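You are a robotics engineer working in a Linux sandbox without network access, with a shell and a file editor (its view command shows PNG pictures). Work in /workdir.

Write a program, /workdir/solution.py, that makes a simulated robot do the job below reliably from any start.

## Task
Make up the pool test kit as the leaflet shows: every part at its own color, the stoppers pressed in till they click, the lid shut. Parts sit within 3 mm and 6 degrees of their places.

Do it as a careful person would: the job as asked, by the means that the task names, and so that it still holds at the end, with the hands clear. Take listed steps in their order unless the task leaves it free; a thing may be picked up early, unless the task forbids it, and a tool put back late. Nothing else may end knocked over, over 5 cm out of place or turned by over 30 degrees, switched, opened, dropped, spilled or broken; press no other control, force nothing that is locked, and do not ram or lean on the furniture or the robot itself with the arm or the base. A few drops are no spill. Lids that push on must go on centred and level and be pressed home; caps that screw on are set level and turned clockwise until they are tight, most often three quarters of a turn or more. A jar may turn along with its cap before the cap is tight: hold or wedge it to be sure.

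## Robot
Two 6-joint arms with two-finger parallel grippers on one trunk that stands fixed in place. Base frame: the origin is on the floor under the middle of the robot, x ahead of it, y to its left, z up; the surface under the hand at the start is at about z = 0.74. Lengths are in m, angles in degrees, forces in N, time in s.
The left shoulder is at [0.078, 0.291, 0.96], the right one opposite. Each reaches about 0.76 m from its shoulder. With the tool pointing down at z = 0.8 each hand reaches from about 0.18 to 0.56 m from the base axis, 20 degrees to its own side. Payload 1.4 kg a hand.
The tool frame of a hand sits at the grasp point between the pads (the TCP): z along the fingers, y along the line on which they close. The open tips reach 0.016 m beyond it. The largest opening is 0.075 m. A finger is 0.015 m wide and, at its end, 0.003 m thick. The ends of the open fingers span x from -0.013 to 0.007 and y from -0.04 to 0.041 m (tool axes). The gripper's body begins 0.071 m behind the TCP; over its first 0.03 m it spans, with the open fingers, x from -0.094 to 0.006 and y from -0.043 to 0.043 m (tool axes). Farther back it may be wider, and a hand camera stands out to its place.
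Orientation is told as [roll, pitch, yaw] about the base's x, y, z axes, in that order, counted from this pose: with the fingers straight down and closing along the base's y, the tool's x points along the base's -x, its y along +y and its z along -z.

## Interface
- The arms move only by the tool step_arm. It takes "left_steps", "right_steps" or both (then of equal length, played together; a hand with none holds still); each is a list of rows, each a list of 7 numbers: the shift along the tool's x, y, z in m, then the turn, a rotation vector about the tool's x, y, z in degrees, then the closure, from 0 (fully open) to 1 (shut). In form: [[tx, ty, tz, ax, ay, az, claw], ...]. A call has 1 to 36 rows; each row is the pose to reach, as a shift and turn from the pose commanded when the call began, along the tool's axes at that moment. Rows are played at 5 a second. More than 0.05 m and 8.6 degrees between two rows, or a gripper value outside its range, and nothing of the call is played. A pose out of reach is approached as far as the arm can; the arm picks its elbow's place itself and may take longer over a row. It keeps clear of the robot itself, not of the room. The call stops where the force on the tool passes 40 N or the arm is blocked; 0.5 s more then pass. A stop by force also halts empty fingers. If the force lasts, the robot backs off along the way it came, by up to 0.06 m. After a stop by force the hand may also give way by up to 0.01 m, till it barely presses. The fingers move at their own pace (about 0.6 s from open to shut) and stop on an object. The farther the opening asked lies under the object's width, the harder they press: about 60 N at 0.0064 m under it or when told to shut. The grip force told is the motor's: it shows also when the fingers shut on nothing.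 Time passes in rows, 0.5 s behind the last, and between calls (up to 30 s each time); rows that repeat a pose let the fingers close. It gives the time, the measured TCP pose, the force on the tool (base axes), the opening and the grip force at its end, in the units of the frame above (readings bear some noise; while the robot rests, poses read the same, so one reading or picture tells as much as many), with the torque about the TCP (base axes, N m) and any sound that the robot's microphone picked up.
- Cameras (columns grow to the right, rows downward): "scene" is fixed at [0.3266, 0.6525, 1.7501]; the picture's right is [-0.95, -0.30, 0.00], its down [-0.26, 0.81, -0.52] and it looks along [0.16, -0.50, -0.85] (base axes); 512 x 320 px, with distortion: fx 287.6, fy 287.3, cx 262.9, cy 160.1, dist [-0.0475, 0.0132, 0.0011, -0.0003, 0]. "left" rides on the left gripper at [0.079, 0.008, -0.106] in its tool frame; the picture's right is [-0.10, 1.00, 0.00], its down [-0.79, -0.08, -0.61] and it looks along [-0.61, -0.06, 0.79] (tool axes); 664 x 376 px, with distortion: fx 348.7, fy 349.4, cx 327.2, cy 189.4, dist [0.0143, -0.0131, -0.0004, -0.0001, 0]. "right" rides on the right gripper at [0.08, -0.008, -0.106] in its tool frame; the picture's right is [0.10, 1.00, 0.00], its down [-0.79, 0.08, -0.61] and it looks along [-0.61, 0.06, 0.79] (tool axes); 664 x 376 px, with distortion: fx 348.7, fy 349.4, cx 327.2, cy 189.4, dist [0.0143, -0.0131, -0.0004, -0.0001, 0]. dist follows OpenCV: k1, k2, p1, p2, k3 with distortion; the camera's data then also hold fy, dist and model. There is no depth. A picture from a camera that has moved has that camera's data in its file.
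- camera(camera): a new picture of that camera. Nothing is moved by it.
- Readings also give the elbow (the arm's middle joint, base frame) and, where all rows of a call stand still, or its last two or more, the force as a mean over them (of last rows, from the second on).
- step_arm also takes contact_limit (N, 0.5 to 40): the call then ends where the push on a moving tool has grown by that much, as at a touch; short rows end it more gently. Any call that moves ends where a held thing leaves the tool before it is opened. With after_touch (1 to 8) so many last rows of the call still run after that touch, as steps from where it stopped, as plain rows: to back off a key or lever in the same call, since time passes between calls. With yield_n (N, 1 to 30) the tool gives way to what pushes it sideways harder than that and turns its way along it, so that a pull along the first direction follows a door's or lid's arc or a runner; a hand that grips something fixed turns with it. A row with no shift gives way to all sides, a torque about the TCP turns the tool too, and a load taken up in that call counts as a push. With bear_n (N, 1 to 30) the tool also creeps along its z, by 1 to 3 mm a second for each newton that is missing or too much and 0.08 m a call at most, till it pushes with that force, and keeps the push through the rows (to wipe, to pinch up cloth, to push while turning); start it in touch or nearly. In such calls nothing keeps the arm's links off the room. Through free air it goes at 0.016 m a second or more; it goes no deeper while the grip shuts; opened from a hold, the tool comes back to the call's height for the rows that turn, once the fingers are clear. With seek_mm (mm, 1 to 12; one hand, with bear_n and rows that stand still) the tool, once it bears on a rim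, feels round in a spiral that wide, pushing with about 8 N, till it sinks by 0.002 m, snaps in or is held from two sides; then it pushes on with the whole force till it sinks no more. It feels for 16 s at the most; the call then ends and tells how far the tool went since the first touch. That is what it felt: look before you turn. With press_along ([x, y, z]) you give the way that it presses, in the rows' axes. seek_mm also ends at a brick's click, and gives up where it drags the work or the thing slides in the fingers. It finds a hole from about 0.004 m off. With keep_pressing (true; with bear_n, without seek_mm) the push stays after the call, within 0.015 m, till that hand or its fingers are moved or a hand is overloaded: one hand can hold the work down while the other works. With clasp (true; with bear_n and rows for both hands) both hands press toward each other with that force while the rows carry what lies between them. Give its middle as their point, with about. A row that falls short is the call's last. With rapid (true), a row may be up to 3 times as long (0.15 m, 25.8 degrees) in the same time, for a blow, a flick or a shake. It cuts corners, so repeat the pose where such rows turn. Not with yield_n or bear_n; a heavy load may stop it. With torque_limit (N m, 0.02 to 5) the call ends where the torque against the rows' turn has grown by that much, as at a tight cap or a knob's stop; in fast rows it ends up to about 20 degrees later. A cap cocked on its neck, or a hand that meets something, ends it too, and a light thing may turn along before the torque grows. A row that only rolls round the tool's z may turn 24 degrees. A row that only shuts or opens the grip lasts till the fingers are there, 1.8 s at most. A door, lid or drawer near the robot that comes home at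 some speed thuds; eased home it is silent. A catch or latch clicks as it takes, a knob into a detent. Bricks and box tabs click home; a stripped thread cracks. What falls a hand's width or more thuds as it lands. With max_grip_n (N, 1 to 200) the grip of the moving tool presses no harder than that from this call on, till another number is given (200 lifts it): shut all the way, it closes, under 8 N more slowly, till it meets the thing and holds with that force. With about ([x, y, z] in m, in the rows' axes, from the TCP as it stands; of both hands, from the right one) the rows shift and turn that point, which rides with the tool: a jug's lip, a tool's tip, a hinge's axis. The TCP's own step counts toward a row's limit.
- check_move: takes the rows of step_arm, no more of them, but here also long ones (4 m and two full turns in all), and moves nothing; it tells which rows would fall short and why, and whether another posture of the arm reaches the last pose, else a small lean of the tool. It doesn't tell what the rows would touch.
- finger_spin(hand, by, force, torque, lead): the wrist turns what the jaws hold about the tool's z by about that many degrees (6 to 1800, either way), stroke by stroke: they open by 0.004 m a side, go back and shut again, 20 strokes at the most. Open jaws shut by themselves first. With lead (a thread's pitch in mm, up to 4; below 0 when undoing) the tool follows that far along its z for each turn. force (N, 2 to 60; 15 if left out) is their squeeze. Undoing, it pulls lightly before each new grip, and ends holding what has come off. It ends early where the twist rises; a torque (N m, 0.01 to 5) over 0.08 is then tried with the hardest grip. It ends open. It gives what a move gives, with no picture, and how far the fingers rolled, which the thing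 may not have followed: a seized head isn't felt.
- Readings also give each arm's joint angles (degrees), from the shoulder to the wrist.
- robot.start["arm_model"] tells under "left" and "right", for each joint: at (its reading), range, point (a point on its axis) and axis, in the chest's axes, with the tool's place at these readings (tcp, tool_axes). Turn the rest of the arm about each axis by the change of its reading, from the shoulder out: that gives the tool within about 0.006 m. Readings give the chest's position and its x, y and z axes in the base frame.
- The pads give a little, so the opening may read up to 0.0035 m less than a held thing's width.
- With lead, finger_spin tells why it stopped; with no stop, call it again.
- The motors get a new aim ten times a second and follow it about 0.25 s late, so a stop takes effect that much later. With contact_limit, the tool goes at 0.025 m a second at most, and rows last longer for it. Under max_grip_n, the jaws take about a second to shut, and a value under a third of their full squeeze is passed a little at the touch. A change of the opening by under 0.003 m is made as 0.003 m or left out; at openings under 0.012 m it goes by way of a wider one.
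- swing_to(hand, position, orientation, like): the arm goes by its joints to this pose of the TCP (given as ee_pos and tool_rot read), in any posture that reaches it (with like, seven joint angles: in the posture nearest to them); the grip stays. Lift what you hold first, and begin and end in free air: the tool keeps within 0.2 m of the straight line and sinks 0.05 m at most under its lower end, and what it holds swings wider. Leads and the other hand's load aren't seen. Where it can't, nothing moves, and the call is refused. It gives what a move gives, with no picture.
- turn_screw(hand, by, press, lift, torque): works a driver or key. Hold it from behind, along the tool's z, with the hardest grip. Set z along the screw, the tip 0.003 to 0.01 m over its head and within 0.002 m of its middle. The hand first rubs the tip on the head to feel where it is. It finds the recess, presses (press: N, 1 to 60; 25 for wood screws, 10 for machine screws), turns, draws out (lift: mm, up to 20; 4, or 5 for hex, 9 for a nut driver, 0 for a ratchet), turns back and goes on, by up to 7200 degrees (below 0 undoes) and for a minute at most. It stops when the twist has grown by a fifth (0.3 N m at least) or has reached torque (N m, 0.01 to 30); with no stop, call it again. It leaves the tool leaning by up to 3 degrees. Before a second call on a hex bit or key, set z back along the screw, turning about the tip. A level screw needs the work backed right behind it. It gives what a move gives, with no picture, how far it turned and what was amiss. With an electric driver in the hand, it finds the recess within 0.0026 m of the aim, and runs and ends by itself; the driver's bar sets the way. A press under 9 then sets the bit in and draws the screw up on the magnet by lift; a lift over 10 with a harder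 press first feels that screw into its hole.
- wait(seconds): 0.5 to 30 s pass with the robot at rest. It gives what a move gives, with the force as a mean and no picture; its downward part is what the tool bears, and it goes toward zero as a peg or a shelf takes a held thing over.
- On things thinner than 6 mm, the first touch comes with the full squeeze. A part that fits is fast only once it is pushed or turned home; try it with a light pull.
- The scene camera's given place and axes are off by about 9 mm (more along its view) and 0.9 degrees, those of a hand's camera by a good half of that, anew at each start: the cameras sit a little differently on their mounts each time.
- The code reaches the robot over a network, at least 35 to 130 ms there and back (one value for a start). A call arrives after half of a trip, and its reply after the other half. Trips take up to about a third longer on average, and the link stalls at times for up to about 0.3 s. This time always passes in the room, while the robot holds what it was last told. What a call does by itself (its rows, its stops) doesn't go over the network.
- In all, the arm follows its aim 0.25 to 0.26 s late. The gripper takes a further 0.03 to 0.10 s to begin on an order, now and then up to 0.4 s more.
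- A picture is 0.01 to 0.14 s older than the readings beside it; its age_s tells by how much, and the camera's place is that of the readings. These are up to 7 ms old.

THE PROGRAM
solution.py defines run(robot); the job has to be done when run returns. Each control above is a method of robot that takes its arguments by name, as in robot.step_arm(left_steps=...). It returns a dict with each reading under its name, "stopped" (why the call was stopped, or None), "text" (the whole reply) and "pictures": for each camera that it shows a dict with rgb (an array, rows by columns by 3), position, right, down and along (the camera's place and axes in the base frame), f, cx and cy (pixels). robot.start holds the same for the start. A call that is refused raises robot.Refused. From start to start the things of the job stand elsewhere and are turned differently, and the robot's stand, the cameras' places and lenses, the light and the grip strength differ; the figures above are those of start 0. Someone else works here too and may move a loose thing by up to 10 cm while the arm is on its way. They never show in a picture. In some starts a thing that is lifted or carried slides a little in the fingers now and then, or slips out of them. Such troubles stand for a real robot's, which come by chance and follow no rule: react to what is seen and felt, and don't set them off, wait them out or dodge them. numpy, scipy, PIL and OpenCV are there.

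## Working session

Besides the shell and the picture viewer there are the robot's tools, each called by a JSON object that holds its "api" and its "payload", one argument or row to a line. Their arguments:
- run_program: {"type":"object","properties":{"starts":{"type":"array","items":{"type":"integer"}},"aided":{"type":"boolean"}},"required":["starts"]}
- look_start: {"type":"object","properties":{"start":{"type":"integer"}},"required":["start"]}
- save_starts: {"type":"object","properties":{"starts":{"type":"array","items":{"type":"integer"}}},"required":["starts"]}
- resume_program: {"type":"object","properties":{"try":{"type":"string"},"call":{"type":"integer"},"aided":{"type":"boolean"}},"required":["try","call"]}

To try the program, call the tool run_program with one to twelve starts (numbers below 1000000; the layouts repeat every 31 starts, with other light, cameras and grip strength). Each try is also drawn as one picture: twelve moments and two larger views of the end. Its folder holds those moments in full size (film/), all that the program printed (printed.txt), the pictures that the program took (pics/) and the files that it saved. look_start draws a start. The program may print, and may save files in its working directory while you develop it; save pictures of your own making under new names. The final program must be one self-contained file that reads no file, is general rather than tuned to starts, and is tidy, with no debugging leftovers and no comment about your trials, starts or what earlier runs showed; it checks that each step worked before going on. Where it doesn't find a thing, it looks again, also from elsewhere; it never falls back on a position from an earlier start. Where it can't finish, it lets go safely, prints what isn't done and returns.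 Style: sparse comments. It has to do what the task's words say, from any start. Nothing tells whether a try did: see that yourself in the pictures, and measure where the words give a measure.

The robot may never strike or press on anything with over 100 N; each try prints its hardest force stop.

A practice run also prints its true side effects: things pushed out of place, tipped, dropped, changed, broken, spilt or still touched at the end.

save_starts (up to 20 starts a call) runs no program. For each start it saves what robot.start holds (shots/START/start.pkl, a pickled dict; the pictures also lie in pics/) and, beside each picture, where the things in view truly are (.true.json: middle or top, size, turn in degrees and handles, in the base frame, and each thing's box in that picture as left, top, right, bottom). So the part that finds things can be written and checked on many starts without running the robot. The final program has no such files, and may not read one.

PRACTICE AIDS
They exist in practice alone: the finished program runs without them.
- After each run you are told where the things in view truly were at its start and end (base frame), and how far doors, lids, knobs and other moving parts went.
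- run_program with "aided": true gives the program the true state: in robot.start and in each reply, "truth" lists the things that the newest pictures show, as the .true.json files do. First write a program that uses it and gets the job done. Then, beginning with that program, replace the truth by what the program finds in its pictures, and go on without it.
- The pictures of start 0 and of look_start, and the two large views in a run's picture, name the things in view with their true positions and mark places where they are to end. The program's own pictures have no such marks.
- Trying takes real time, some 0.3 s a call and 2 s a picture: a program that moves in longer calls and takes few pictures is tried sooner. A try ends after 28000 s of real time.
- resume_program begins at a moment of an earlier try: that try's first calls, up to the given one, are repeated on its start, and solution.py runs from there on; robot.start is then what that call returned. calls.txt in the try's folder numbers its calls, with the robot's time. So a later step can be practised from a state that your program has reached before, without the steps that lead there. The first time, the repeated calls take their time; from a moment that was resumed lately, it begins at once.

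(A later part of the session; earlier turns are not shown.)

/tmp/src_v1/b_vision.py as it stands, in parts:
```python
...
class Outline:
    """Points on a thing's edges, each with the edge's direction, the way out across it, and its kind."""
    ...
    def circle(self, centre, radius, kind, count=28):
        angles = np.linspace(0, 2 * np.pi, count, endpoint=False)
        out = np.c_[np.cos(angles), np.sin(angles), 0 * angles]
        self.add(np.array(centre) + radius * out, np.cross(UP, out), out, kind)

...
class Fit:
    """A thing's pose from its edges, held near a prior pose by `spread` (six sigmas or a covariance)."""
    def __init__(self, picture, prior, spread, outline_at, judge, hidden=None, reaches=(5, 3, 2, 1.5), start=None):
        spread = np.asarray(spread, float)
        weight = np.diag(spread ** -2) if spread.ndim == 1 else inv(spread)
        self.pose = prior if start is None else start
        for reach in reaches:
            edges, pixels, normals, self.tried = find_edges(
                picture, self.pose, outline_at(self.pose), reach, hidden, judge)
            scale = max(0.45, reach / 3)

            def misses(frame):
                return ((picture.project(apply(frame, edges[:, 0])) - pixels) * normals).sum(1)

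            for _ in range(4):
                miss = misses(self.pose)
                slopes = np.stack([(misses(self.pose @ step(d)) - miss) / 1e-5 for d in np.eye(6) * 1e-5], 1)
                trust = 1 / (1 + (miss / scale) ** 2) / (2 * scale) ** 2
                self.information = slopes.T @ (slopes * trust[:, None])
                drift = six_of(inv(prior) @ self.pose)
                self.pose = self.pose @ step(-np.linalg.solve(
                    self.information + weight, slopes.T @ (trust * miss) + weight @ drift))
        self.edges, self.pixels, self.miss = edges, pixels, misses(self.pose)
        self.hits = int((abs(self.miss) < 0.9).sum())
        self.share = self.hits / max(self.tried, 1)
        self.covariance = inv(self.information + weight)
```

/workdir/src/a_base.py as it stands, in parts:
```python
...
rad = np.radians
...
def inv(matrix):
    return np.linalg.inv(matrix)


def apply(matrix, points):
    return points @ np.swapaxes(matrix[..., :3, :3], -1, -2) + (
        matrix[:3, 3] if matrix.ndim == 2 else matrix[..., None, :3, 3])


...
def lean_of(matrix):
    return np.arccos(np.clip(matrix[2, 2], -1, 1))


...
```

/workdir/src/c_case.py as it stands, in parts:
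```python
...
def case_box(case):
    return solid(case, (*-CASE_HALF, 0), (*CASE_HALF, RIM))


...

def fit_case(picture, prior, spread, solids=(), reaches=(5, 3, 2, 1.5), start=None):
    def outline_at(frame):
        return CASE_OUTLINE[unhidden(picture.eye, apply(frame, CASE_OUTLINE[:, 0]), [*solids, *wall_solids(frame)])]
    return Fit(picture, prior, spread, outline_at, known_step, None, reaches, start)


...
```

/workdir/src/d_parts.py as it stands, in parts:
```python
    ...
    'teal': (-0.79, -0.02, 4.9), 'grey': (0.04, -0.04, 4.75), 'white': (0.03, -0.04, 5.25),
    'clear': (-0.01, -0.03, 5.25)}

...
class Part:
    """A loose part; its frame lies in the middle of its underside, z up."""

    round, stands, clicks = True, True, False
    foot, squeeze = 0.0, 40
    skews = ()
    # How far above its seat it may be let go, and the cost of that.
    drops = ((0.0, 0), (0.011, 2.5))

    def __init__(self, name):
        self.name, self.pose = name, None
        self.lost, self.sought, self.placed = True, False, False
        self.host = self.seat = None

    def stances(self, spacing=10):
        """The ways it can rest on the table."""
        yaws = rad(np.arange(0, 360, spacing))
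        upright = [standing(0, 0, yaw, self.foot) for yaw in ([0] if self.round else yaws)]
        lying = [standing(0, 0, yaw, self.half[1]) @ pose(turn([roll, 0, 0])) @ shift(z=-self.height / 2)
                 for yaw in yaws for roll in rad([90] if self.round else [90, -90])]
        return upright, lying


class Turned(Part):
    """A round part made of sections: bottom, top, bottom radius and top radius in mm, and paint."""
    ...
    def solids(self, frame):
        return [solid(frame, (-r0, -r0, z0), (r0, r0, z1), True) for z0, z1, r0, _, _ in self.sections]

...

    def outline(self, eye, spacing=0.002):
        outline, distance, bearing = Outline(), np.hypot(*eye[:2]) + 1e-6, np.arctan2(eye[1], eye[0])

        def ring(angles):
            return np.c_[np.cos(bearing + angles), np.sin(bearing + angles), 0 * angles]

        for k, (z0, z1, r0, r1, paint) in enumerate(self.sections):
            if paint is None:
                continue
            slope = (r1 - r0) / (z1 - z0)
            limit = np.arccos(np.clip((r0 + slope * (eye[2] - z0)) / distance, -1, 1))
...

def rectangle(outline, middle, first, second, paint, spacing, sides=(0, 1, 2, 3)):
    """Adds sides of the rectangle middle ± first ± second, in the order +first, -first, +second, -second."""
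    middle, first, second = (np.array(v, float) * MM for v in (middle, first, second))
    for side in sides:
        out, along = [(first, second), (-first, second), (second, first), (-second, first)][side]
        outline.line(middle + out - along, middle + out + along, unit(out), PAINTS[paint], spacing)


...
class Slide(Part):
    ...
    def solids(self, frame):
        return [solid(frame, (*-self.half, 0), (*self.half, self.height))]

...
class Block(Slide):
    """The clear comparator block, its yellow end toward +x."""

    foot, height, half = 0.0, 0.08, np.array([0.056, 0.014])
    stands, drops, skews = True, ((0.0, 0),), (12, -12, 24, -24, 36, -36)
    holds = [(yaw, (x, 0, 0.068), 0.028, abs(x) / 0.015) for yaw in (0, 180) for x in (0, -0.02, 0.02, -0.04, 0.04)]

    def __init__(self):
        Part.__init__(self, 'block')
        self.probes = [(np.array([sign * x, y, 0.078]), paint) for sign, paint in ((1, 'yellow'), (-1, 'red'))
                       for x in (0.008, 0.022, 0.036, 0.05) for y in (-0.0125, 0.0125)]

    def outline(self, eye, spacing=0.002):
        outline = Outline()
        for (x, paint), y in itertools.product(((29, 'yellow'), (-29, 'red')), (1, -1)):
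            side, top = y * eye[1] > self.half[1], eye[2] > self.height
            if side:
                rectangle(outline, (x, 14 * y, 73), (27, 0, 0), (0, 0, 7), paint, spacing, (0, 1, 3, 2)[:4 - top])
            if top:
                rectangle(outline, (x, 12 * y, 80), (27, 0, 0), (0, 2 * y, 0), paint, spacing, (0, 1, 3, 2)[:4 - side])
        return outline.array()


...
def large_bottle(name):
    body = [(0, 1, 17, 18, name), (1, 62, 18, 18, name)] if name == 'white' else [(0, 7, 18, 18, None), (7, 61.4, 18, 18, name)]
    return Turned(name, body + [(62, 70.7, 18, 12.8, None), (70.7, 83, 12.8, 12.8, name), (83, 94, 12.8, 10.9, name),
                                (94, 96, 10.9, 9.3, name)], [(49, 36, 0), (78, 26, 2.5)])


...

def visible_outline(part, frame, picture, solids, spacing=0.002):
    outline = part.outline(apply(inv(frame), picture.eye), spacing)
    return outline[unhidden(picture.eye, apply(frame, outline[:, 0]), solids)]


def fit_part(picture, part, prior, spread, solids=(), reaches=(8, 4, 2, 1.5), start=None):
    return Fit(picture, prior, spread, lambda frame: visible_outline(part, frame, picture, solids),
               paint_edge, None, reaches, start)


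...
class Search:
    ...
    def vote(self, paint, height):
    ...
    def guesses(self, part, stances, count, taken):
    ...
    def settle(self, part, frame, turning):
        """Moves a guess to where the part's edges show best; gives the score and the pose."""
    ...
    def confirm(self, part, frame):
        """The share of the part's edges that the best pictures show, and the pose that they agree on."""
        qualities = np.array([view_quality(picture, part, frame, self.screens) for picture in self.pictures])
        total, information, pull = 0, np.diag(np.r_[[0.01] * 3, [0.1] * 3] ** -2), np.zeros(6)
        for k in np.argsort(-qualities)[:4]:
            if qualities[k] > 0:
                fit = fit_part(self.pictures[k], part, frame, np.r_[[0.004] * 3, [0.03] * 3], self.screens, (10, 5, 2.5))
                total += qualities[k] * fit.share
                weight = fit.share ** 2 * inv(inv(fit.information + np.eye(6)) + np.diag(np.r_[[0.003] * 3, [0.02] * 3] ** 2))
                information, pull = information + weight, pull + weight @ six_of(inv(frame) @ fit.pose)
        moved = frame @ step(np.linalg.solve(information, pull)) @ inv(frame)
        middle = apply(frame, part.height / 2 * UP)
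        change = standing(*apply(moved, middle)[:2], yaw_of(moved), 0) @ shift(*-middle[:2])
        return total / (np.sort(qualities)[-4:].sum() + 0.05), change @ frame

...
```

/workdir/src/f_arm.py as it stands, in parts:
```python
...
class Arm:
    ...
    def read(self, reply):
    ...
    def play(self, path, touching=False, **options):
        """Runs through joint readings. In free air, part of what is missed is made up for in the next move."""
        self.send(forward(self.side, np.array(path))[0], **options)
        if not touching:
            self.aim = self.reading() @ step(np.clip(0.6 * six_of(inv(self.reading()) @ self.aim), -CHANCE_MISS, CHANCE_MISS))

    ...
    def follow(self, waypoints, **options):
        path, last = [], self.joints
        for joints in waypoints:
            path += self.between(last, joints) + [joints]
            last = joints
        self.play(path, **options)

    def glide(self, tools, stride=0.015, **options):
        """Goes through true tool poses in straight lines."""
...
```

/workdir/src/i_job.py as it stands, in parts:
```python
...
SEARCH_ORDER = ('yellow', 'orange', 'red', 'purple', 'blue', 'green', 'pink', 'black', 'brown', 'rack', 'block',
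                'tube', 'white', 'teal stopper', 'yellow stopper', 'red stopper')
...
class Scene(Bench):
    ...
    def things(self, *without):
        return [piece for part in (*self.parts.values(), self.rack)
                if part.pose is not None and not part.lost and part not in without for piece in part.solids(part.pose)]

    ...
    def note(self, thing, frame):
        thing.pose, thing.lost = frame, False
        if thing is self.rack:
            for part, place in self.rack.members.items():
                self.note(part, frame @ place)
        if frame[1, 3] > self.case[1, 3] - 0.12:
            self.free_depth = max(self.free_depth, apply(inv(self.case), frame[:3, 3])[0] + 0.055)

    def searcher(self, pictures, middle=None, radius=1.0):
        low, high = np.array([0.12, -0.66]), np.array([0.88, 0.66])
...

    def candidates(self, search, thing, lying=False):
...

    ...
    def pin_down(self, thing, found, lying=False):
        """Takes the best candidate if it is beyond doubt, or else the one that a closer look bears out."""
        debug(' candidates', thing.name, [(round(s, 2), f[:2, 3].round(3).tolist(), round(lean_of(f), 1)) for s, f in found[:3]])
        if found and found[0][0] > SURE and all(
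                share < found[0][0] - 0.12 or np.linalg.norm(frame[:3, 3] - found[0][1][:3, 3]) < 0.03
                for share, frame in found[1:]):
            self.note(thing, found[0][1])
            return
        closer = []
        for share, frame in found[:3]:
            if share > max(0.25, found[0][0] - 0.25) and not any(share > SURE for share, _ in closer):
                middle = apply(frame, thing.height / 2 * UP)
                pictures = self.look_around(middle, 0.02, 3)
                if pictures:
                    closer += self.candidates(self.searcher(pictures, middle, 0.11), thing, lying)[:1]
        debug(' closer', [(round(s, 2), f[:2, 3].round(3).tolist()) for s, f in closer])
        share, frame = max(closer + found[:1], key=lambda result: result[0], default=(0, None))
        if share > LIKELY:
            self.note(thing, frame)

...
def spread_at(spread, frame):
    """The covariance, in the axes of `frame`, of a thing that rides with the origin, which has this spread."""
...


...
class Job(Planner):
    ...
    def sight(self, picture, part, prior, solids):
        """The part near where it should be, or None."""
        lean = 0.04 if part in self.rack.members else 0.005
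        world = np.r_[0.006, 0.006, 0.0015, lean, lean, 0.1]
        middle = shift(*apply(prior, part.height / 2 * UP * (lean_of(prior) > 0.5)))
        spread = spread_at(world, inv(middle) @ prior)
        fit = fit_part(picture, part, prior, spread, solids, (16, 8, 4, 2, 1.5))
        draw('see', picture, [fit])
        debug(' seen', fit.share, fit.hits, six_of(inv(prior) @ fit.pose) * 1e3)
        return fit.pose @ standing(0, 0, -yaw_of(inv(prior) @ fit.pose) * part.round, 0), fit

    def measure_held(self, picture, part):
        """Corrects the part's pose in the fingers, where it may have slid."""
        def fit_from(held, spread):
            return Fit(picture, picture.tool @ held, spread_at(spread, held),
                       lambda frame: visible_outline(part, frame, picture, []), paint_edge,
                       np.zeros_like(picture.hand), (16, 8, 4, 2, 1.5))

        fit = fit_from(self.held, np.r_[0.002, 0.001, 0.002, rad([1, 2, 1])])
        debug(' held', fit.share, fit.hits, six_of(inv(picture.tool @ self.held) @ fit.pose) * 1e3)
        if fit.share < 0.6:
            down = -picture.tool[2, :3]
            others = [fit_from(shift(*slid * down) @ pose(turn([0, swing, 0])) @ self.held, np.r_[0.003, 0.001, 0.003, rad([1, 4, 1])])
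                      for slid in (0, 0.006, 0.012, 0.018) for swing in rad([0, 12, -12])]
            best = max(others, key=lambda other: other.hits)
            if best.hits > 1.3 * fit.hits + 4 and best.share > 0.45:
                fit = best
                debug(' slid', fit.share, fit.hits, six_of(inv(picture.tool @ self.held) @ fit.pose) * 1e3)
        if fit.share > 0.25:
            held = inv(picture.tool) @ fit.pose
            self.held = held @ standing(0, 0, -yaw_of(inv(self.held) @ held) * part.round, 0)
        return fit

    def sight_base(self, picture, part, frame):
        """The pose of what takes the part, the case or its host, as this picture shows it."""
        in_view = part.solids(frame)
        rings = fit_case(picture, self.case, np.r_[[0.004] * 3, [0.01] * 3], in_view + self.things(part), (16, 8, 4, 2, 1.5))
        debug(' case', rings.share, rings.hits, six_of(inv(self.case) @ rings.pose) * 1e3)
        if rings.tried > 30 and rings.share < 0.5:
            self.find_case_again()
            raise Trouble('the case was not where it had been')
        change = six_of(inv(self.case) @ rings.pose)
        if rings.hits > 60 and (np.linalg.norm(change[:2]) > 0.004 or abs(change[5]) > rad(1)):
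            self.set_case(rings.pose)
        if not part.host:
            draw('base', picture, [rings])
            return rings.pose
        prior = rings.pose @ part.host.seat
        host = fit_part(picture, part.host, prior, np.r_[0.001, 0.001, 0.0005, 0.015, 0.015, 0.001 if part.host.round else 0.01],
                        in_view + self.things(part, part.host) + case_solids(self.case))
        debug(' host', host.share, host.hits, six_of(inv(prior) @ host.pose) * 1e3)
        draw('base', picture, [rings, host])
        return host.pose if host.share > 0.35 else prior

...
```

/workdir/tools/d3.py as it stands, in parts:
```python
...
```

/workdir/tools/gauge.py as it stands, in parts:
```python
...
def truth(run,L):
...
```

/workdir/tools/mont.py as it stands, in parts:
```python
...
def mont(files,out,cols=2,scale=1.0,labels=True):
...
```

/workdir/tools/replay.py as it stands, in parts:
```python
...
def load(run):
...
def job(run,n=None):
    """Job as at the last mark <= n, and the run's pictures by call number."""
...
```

View /workdir/v/m.png

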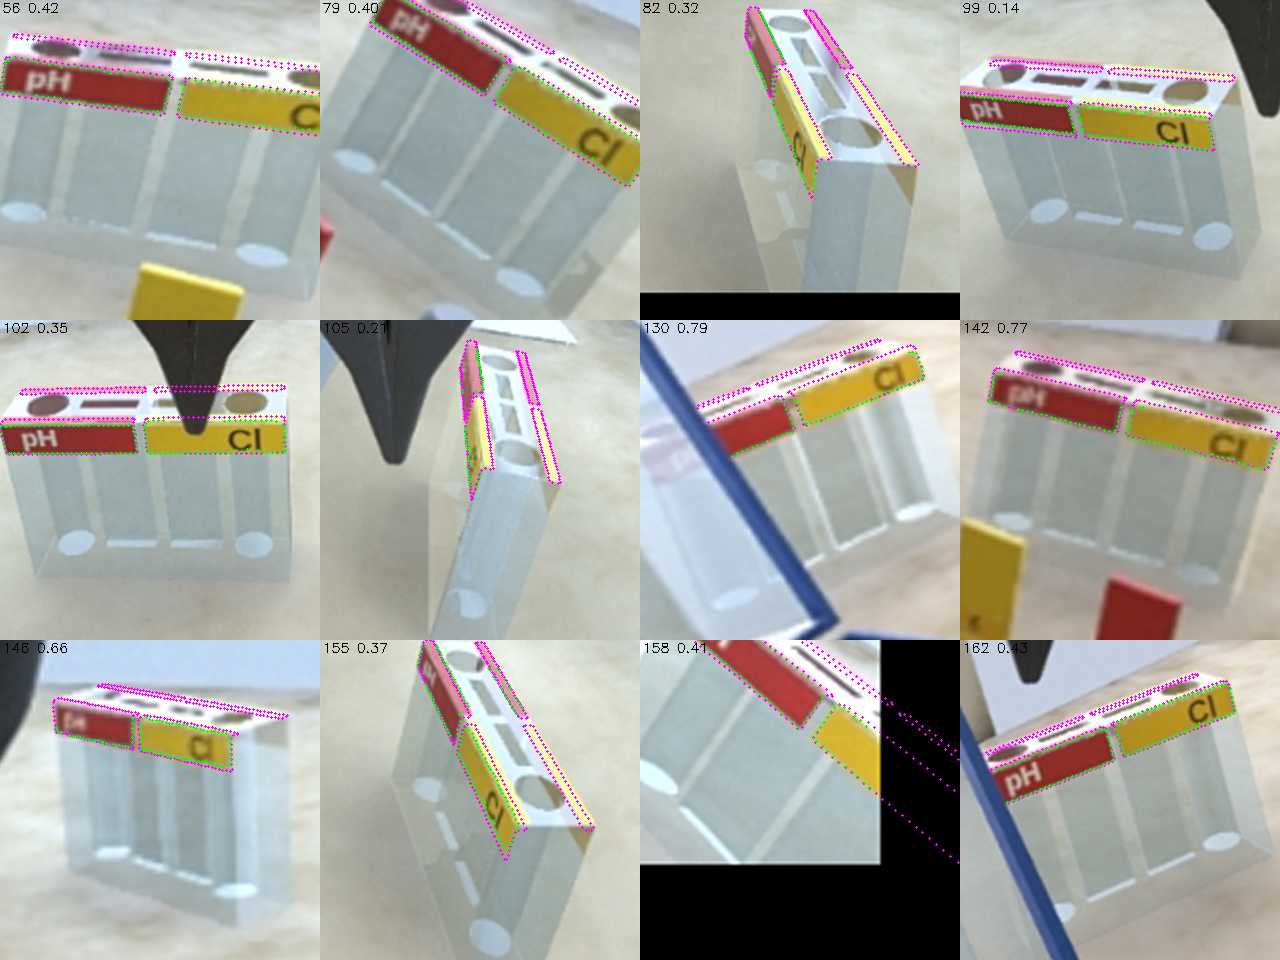

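```bash
cd /workdir/tools; rm -f ../v/m.png; python3 d3.py 021_start0 white 56 218 && cp ../v/m.png ../v/a.png && python3 d3.py 021_start0 tube 56 111 && python3 - <<'E'
import cv2,numpy as np
a=cv2.imread('../v/a.png');b=cv2.imread('../v/m.png');cv2.imwrite('../v/m.png',np.vstack([a[-640:],b[-320*2:]]))
E
```

```text
69 0.25 0.69 128 [-0.84 -1.09 -1.   -0.9  -9.4   0.  ]
73 0.42 0.48 130 [ 0.44  0.1  -0.8   5.56 -0.63  0.03]
76 0.24 0.43 95 [  1.1    2.08  -2.96   6.35 -15.18   0.02]
85 0.26 0.61 95 [ 2.84 -1.65  0.35  1.39 -2.41 -0.01]
99 0.9 0.59 119 [-1.54  0.19 -1.37 -1.53 -5.49  0.  ]
102 0.71 0.36 128 [ -2.81  -1.93  -2.31 -20.92 -20.55  -0.01]
115 0.09 0.44 54 [ 6.48  2.03 -1.45 -4.55 -4.95  0.  ]
130 0.18 0.65 128 [-4.1  -3.18  0.52  2.49 -0.89  0.01]
133 0.12 0.65 127 [-0.9  -0.03 -1.19 -4.61 -0.7   0.01]
139 0.45 0.61 128 [ -2.66  -1.11  -3.19  -7.07 -15.95  -0.  ]
142 0.19 0.71 129 [ -1.46  -2.03  -1.45  -5.65 -14.82  -0.02]
146 0.27 0.63 128 [  1.51  -3.59  -0.59   7.34 -16.19   0.01]
162 0.41 0.62 128 [ -4.1   -2.67  -2.5  -12.2  -10.48  -0.03]
166 0.83 0.59 128 [-1.19 -0.23  1.87  5.87 14.63 -0.01]
169 1.01 0.57 88 [-2.65 -2.99 -1.3  -5.65 -5.73  0.01]
189 0.25 0.58 130 [ 1.46  0.28 -0.32  1.72 -5.15  0.02]
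192 0.48 0.55 130 [ -0.56   0.87  -0.11  -9.27 -16.23   0.08]
198 0.5 0.43 131 [-0.01 -3.07 -0.5   7.16 -9.31 -0.05]
201 0.26 0.51 124 [ 1.24 -1.1  -0.01  5.53  1.01 -0.01]
204 0.51 0.64 130 [ -1.5    0.77  -1.59  17.24 -12.12   0.01]
207 0.2 0.62 128 [ 0.53 -1.35 -1.16  9.82  2.97 -0.01]
211 0.41 0.74 126 [-4.55 -2.99 -1.95 -1.66 -2.2   0.  ]
215 0.91 0.37 126 [ 0.46  0.72 -2.66 -8.08  3.81  0.03]
218 1.18 0.43 101 [-1.99  0.89 -1.21  6.69 -3.53 -0.  ]
66 0.11 0.79 117 [-0.73 -1.31  2.6  -4.25  1.16  0.01]
69 0.86 0.55 91 [  0.82  -1.32  -2.09 -13.06  -3.38  -0.01]
85 0.48 0.75 127 [ 3.42  3.18  0.13  1.15 -5.05  0.  ]
108 1.44 0.37 119 [ 1.75 -0.65  1.41 -3.39  4.77 -0.01]
111 1.44 0.48 125 [  1.47  -0.62   0.39 -21.94  10.15  -0.  ]
```

View /workdir/v/m.png

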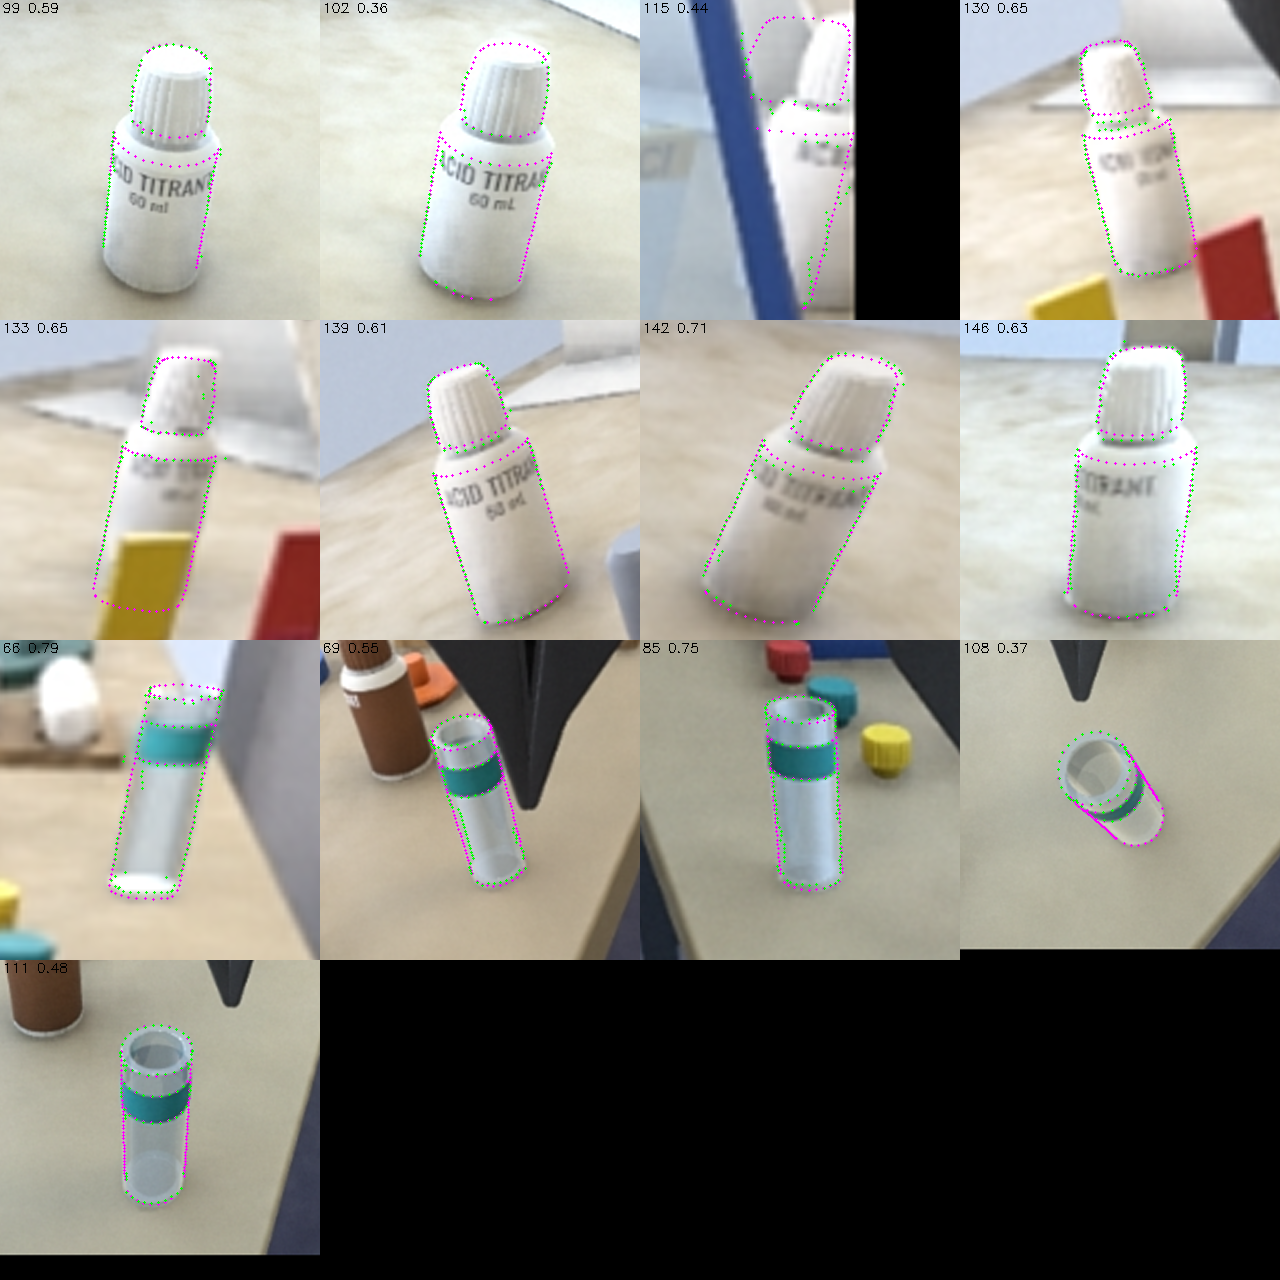

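```bash
cd /workdir && python3 - <<'E'
def sub(f,a,b,n=1):
    s=open(f).read(); assert a in s,(f,a); open(f,'w').write(s.replace(a,b,n))
open('src/b_vision.py','a').write('''def best_fit(fits):
    """The first fit that is plainly right, or else the best."""
    best = None
    for fit in fits:
        if best is None or fit.share > best.share:
            best = fit
        if best.share > 0.85:
            break
    return best


WIDE_AND_NARROW = ((8, 4, 2, 1.5), (16, 8, 4, 2, 1.5), (4, 2, 1.5))


''')
sub('src/c_case.py','''def fit_case(picture, prior, spread, solids=(), reaches=(5, 3, 2, 1.5), start=None):''','''def fit_case(picture, prior, spread, solids=(), ladders=((5, 3, 2, 1.5),)):''')
sub('src/c_case.py','''    return Fit(picture, prior, spread, outline_at, known_step, None, reaches, start)''','''    return best_fit(Fit(picture, prior, spread, outline_at, known_step, None, reaches) for reaches in ladders)''')
sub('src/b_vision.py',", reaches=(5, 3, 2, 1.5), start=None):",", reaches=(5, 3, 2, 1.5)):")
sub('src/b_vision.py',"self.pose = prior if start is None else start","self.pose = prior")
f='src/d_parts.py'
sub(f,"    'clear': (-0.01, -0.03, 5.25)}","    'clear': (-0.01, -0.03, 5.25), 'glaring red': (0.42, 0.0, 5.6), 'glaring yellow': (0.05, -0.4, 5.8)}")
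sub(f,"    skews = ()\n","    skews, glares = (), (False,)\n")
sub(f,"    def outline(self, eye, spacing=0.002):\n        outline, distance","    def outline(self, eye, spacing, glare):\n        outline, distance")
sub(f,"    def outline(self, eye, spacing=0.002):\n        outline = Outline()\n        box_edges","    def outline(self, eye, spacing, glare):\n        outline = Outline()\n        box_edges")
sub(f,'''    def outline(self, eye, spacing=0.002):
        outline = Outline()
        for (x, paint), y''','''    def outline(self, eye, spacing, glare):
        outline = Outline()
        for (x, paint), y''')
sub(f,'''paint, spacing, (0, 1, 3, 2)[:4 - top])''','''paint, spacing,
                          (0, 1, 3, 2)[:4 - (top and not glare)])''')
sub(f,'''(0, 2 * y, 0), paint, spacing, (0, 1, 3, 2)[:4 - side])''','''(0, 2 * y, 0), 'glaring ' * glare + paint, spacing,
                          (0, 1, 3, 2)[:4 - side])''')
sub(f,"    stands, drops, skews = True, ((0.0, 0),), (12, -12, 24, -24, 36, -36)","    stands, drops, skews, glares = True, ((0.0, 0),), (12, -12, 24, -24, 36, -36), (False, True)")
sub(f,'''    def outline(self, eye, spacing=0.002):
        rows = np.concatenate([part.outline(eye - place[:3, 3], spacing)''','''    def outline(self, eye, spacing, glare):
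        rows = np.concatenate([part.outline(eye - place[:3, 3], spacing, glare)''')
sub(f,'''def visible_outline(part, frame, picture, solids, spacing=0.002):
    outline = part.outline(apply(inv(frame), picture.eye), spacing)''','''def visible_outline(part, frame, picture, solids, spacing=0.002, glare=False):
    outline = part.outline(apply(inv(frame), picture.eye), spacing, glare)''')
sub(f,'''def fit_part(picture, part, prior, spread, solids=(), reaches=(8, 4, 2, 1.5), start=None):
    return Fit(picture, prior, spread, lambda frame: visible_outline(part, frame, picture, solids),
               paint_edge, None, reaches, start)''','''def fit_part(picture, part, prior, spread, solids=(), ladders=WIDE_AND_NARROW, hidden=None):
    return best_fit(Fit(picture, prior, spread, lambda frame: visible_outline(part, frame, picture, solids, glare=glare),
                        paint_edge, hidden, reaches) for reaches in ladders for glare in part.glares)''')
sub(f,"self.screens, (10, 5, 2.5))","self.screens, [(10, 5, 2.5)])")
sub(f,'''    body = [(0, 1, 17, 18, name), (1, 62, 18, 18, name)] if name == 'white' else [(0, 7, 18, 18, None), (7, 61.4, 18, 18, name)]
    return Turned(name, body + [(62, 70.7, 18, 12.8, None), (70.7, 83, 12.8, 12.8, name), (83, 94, 12.8, 10.9, name),
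                                (94, 96, 10.9, 9.3, name)], [(49, 36, 0), (78, 26, 2.5)])''','''    if name == 'white':
        body = [(0, 1, 17, 18, name), (1, 64, 18, 18, name), (64, 67, 18, 16, name), (67, 70.7, 16, 12.8, None)]
    else:
        body = [(0, 7, 18, 18, None), (7, 61.4, 18, 18, name), (61.4, 70.7, 18, 12.8, None)]
    return Turned(name, body + [(70.7, 83, 12.8, 12.8, name), (83, 94, 12.8, 10.9, name), (94, 96, 10.9, 9.3, name)],
                  [(49, 36, 0), (78, 26, 2.5)])''')
f='src/i_job.py'
sub(f,"fit = fit_part(picture, part, prior, spread, solids, (16, 8, 4, 2, 1.5))","fit = fit_part(picture, part, prior, spread, solids)")
sub(f,'''            return Fit(picture, picture.tool @ held, spread_at(spread, held),
                       lambda frame: visible_outline(part, frame, picture, []), paint_edge,
                       np.zeros_like(picture.hand), (16, 8, 4, 2, 1.5))
''','''            return fit_part(picture, part, picture.tool @ held, spread_at(spread, held), [], ladders, np.zeros_like(picture.hand))
''')
sub(f,"def fit_from(held, spread):","def fit_from(held, spread, ladders=WIDE_AND_NARROW):")
sub(f,"np.r_[0.003, 0.001, 0.003, rad([1, 4, 1])])","np.r_[0.003, 0.001, 0.003, rad([1, 4, 1])],\n                               WIDE_AND_NARROW[:1])")
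sub(f,"in_view + self.things(part), (16, 8, 4, 2, 1.5))","in_view + self.things(part), WIDE_AND_NARROW)")
sub('src/f_arm.py',"        self.play(path, **options)\n\n    def glide","        if path:\n            self.play(path, **options)\n\n    def glide")
sub(f,"[(round(s, 2), f[:2, 3].round(3).tolist(), round(lean_of(f), 1)) for s, f in found[:3]]","[f'{s:.2f} {f[0,3]:.3f},{f[1,3]:.3f} {lean_of(f):.0f}' for s, f in found[:3]]")
sub(f,"[(round(s, 2), f[:2, 3].round(3).tolist()) for s, f in closer]","[f'{s:.2f} {f[0,3]:.3f},{f[1,3]:.3f} {lean_of(f):.0f}' for s, f in closer]")
E
./build.sh dev/none.py; cat > tools/d1.py <<'E'
from replay import *
S.debug=lambda*a:None
TR=pickle.load(open('../v/truth.pkl','rb'))
def data(run):
    if run in TR:
        b,L=load(run);j=Job(types.SimpleNamespace(start=L['start']));j.case=b.case;T=dict(TR[run]);T['rack']=T['red slide'];return j,b.pictures,T
    j,pics,L=job(run);T={p.name:p.pose for p in(*j.parts.values(),j.rack)}
    for p in(*j.parts.values(),j.rack): p.lost=True
    last=[int(l[1:].split()[0]) for l in open(f'../runs/{run}/printed.txt') if 'candidates' in l][0]
    return j,[p for n,p in pics.items() if n<=last],T
if __name__=='__main__':
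  only=sys.argv[1].split(',') if sys.argv[1]!='all' else SEARCH_ORDER
  for run in sys.argv[2:]:
    j,pics,T=data(run);t=time.time();s=j.searcher(pics);o=run+': '
    for n in SEARCH_ORDER:
        part=j.parts.get(n,j.rack)
        if n in only:
            r=j.candidates(s,part);d=[np.linalg.norm(f[:2,3]-T[n][:2,3]) if n in T else 0 for _,f in r]
            good=max([a for (a,_),e in zip(r,d) if e<.012],default=0);bad=max([a for (a,_),e in zip(r,d) if e>.03],default=0)
            o+=f'{n[:3]}{"S"*(" " in n)} {good*100:.0f}|{bad*100:.0f} '
        if n in T:
            j.note(part,T[n])
            if n not in('block','tube'): s.screens+=part.solids(T[n])
    print(o,round(time.time()-t),flush=True)
E
cd tools; export OMP_NUM_THREADS=1; (python3 d1.py all 021_start0 009_start0 010_start{1,3,6} > /tmp/a.txt 2>&1 &  python3 d1.py all 021_start7 010_start{7,9,14,18} > /tmp/b.txt 2>&1; wait); cat /tmp/a.txt /tmp/b.txt | cut -c1-300
```

```text
021_start0: yel 88|0 ora 68|0 red 84|0 pur 82|0 blu 76|0 gre 84|0 pin 87|0 bla 70|0 bro 77|0 rac 70|0 blo 65|23 tub 65|0 whi 0|31 teaS 91|0 yelS 85|0 redS 90|0  50
009_start0: yel 81|0 ora 67|0 red 83|0 pur 88|0 blu 77|0 gre 84|0 pin 88|0 bla 68|16 bro 79|0 rac 84|0 blo 76|0 tub 65|0 whi 62|30 teaS 94|0 yelS 77|0 redS 96|0  55
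010_start1: yel 87|0 ora 74|0 red 82|0 pur 81|0 blu 73|0 gre 80|0 pin 86|0 bla 71|30 bro 80|0 rac 73|0 blo 54|17 tub 62|0 whi 78|32 teaS 78|0 yelS 81|0 redS 70|0  44
010_start3: yel 77|0 ora 80|0 red 82|0 pur 78|0 blu 89|0 gre 87|0 pin 89|0 bla 78|0 bro 75|0 rac 66|19 blo 76|0 tub 70|0 whi 80|26 teaS 77|0 yelS 57|0 redS 57|56  34
010_start6: yel 91|0 ora 77|0 red 74|0 pur 82|0 blu 76|0 gre 88|0 pin 90|0 bla 72|31 bro 78|0 rac 65|0 blo 79|0 tub 83|0 whi 74|25 teaS 83|0 yelS 90|0 redS 87|53  42
021_start7: yel 65|0 ora 80|0 red 85|0 pur 74|0 blu 80|20 gre 75|0 pin 89|0 bla 57|29 bro 82|0 rac 73|0 blo 90|45 tub 56|0 whi 76|29 teaS 92|0 yelS 87|0 redS 86|55  60
010_start7: yel 85|0 ora 85|0 red 79|0 pur 63|0 blu 73|0 gre 78|0 pin 90|0 bla 70|47 bro 79|0 rac 74|26 blo 79|35 tub 56|0 whi 75|26 teaS 90|0 yelS 87|0 redS 86|31  55
010_start9: yel 76|0 ora 81|0 red 69|0 pur 77|0 blu 81|0 gre 88|0 pin 91|0 bla 69|0 bro 81|0 rac 57|0 blo 87|46 tub 82|0 whi 0|25 teaS 65|0 yelS 91|0 redS 74|25  37
010_start14: yel 85|0 ora 80|0 red 77|0 pur 70|0 blu 82|0 gre 81|0 pin 83|0 bla 62|0 bro 86|0 rac 63|0 blo 68|14 tub 66|0 whi 51|30 teaS 82|0 yelS 91|0 redS 86|0  33
010_start18: yel 86|0 ora 80|0 red 74|0 pur 90|0 blu 83|0 gre 84|0 pin 91|0 bla 73|20 bro 79|0 rac 76|0 blo 68|0 tub 63|0 whi 85|24 teaS 91|0 yelS 84|64 redS 86|0  43
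```

```bash
cd /workdir/tools; cat > d4.py <<'E'
from d1 import *
out=[]
for run in ('021_start0','010_start9','010_start14'):
    j,pics,T=data(run);s=j.searcher(pics);part=j.parts['white']
    for n in SEARCH_ORDER[:12]:
        p=j.parts.get(n,j.rack);j.note(p,T[n])
        if n not in('block','tube'): s.screens+=p.solids(T[n])
    G=list(s.guesses(part,part.stances()[0],150,j.things(part)+[case_box(j.case)]))
    d=[np.linalg.norm(g[:2,3]-T['white'][:2,3]) for g in G];k=int(np.argmin(d));print(run,T['white'][:2,3],len(G),k,d[k],s.settle(part,G[k],False)[0],s.settle(part,T['white'],False)[0],s.confirm(part,T['white'])[0])
    v=np.mean([s.vote('white',z) for z in(.03,.076,.088)],0);im=cv2.resize((v*255).clip(0,255).astype(np.uint8),None,fx=2,fy=2);im=cv2.cvtColor(im,8)
    px=lambda F:(int((F[1,3]-s.ys[0])/.002),int((F[0,3]-s.xs[0])/.002))
    for g in G[:40]: cv2.circle(im,px(g),2,(0,0,255),-1)
    cv2.circle(im,px(T['white']),12,(0,255,0),1);out.append(im[::-1,::-1].copy())
mont(out,'../v/m.png',2)
E
rm -f ../v/m.png; python3 d4.py
```

```text
021_start0 [ 0.67 -0.32] 150 41 0.011607736975687543 0.21483621665691968 0.24568474103894966 0.6390239750987505
010_start9 [ 0.51 -0.32] 150 139 0.04084963348935086 0.1905153084839547 0.18247897140821098 0.5117653059873719
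010_start14 [ 0.61 -0.25] 150 1 0.005061062492202043 0.278183417720635 0.2791117364585054 0.5273596901482749
```

View /workdir/v/m.png

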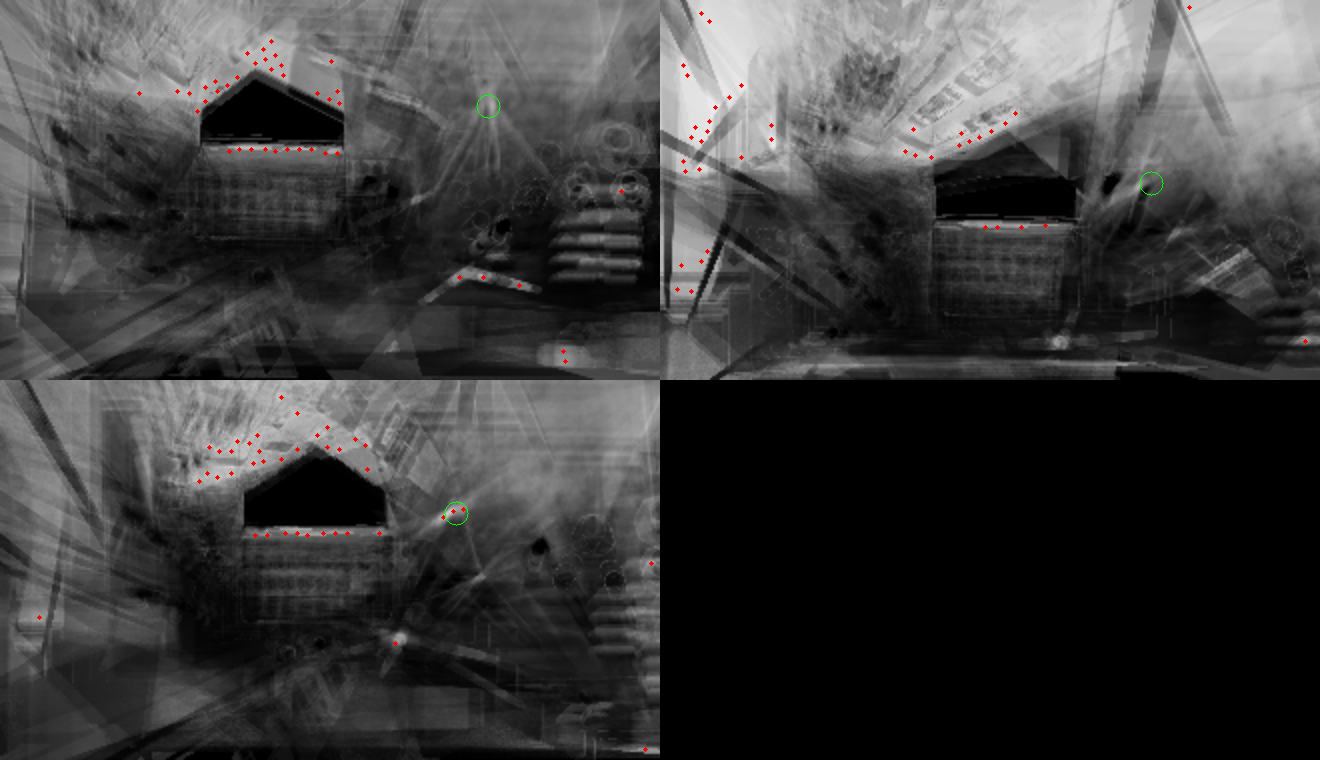

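```bash
cd /workdir && wc -l src/*.py dev/*.py && ls runs | tail -5
```

```text
   245 src/a_base.py
   177 src/b_vision.py
   136 src/c_case.py
   384 src/d_parts.py
    84 src/e_space.py
   192 src/f_arm.py
   159 src/g_survey.py
   148 src/h_plan.py
   579 src/i_job.py
    18 src/j_run.py
     9 dev/collect.py
     0 dev/none.py
    61 dev/util.py
    14 dev/x1.py
     6 dev/x2.py
    25 dev/x3.py
    23 dev/x4.py
    26 dev/x5.py
  2286 total
018_start7
019_start7
020_start7
021_start0
021_start7
```

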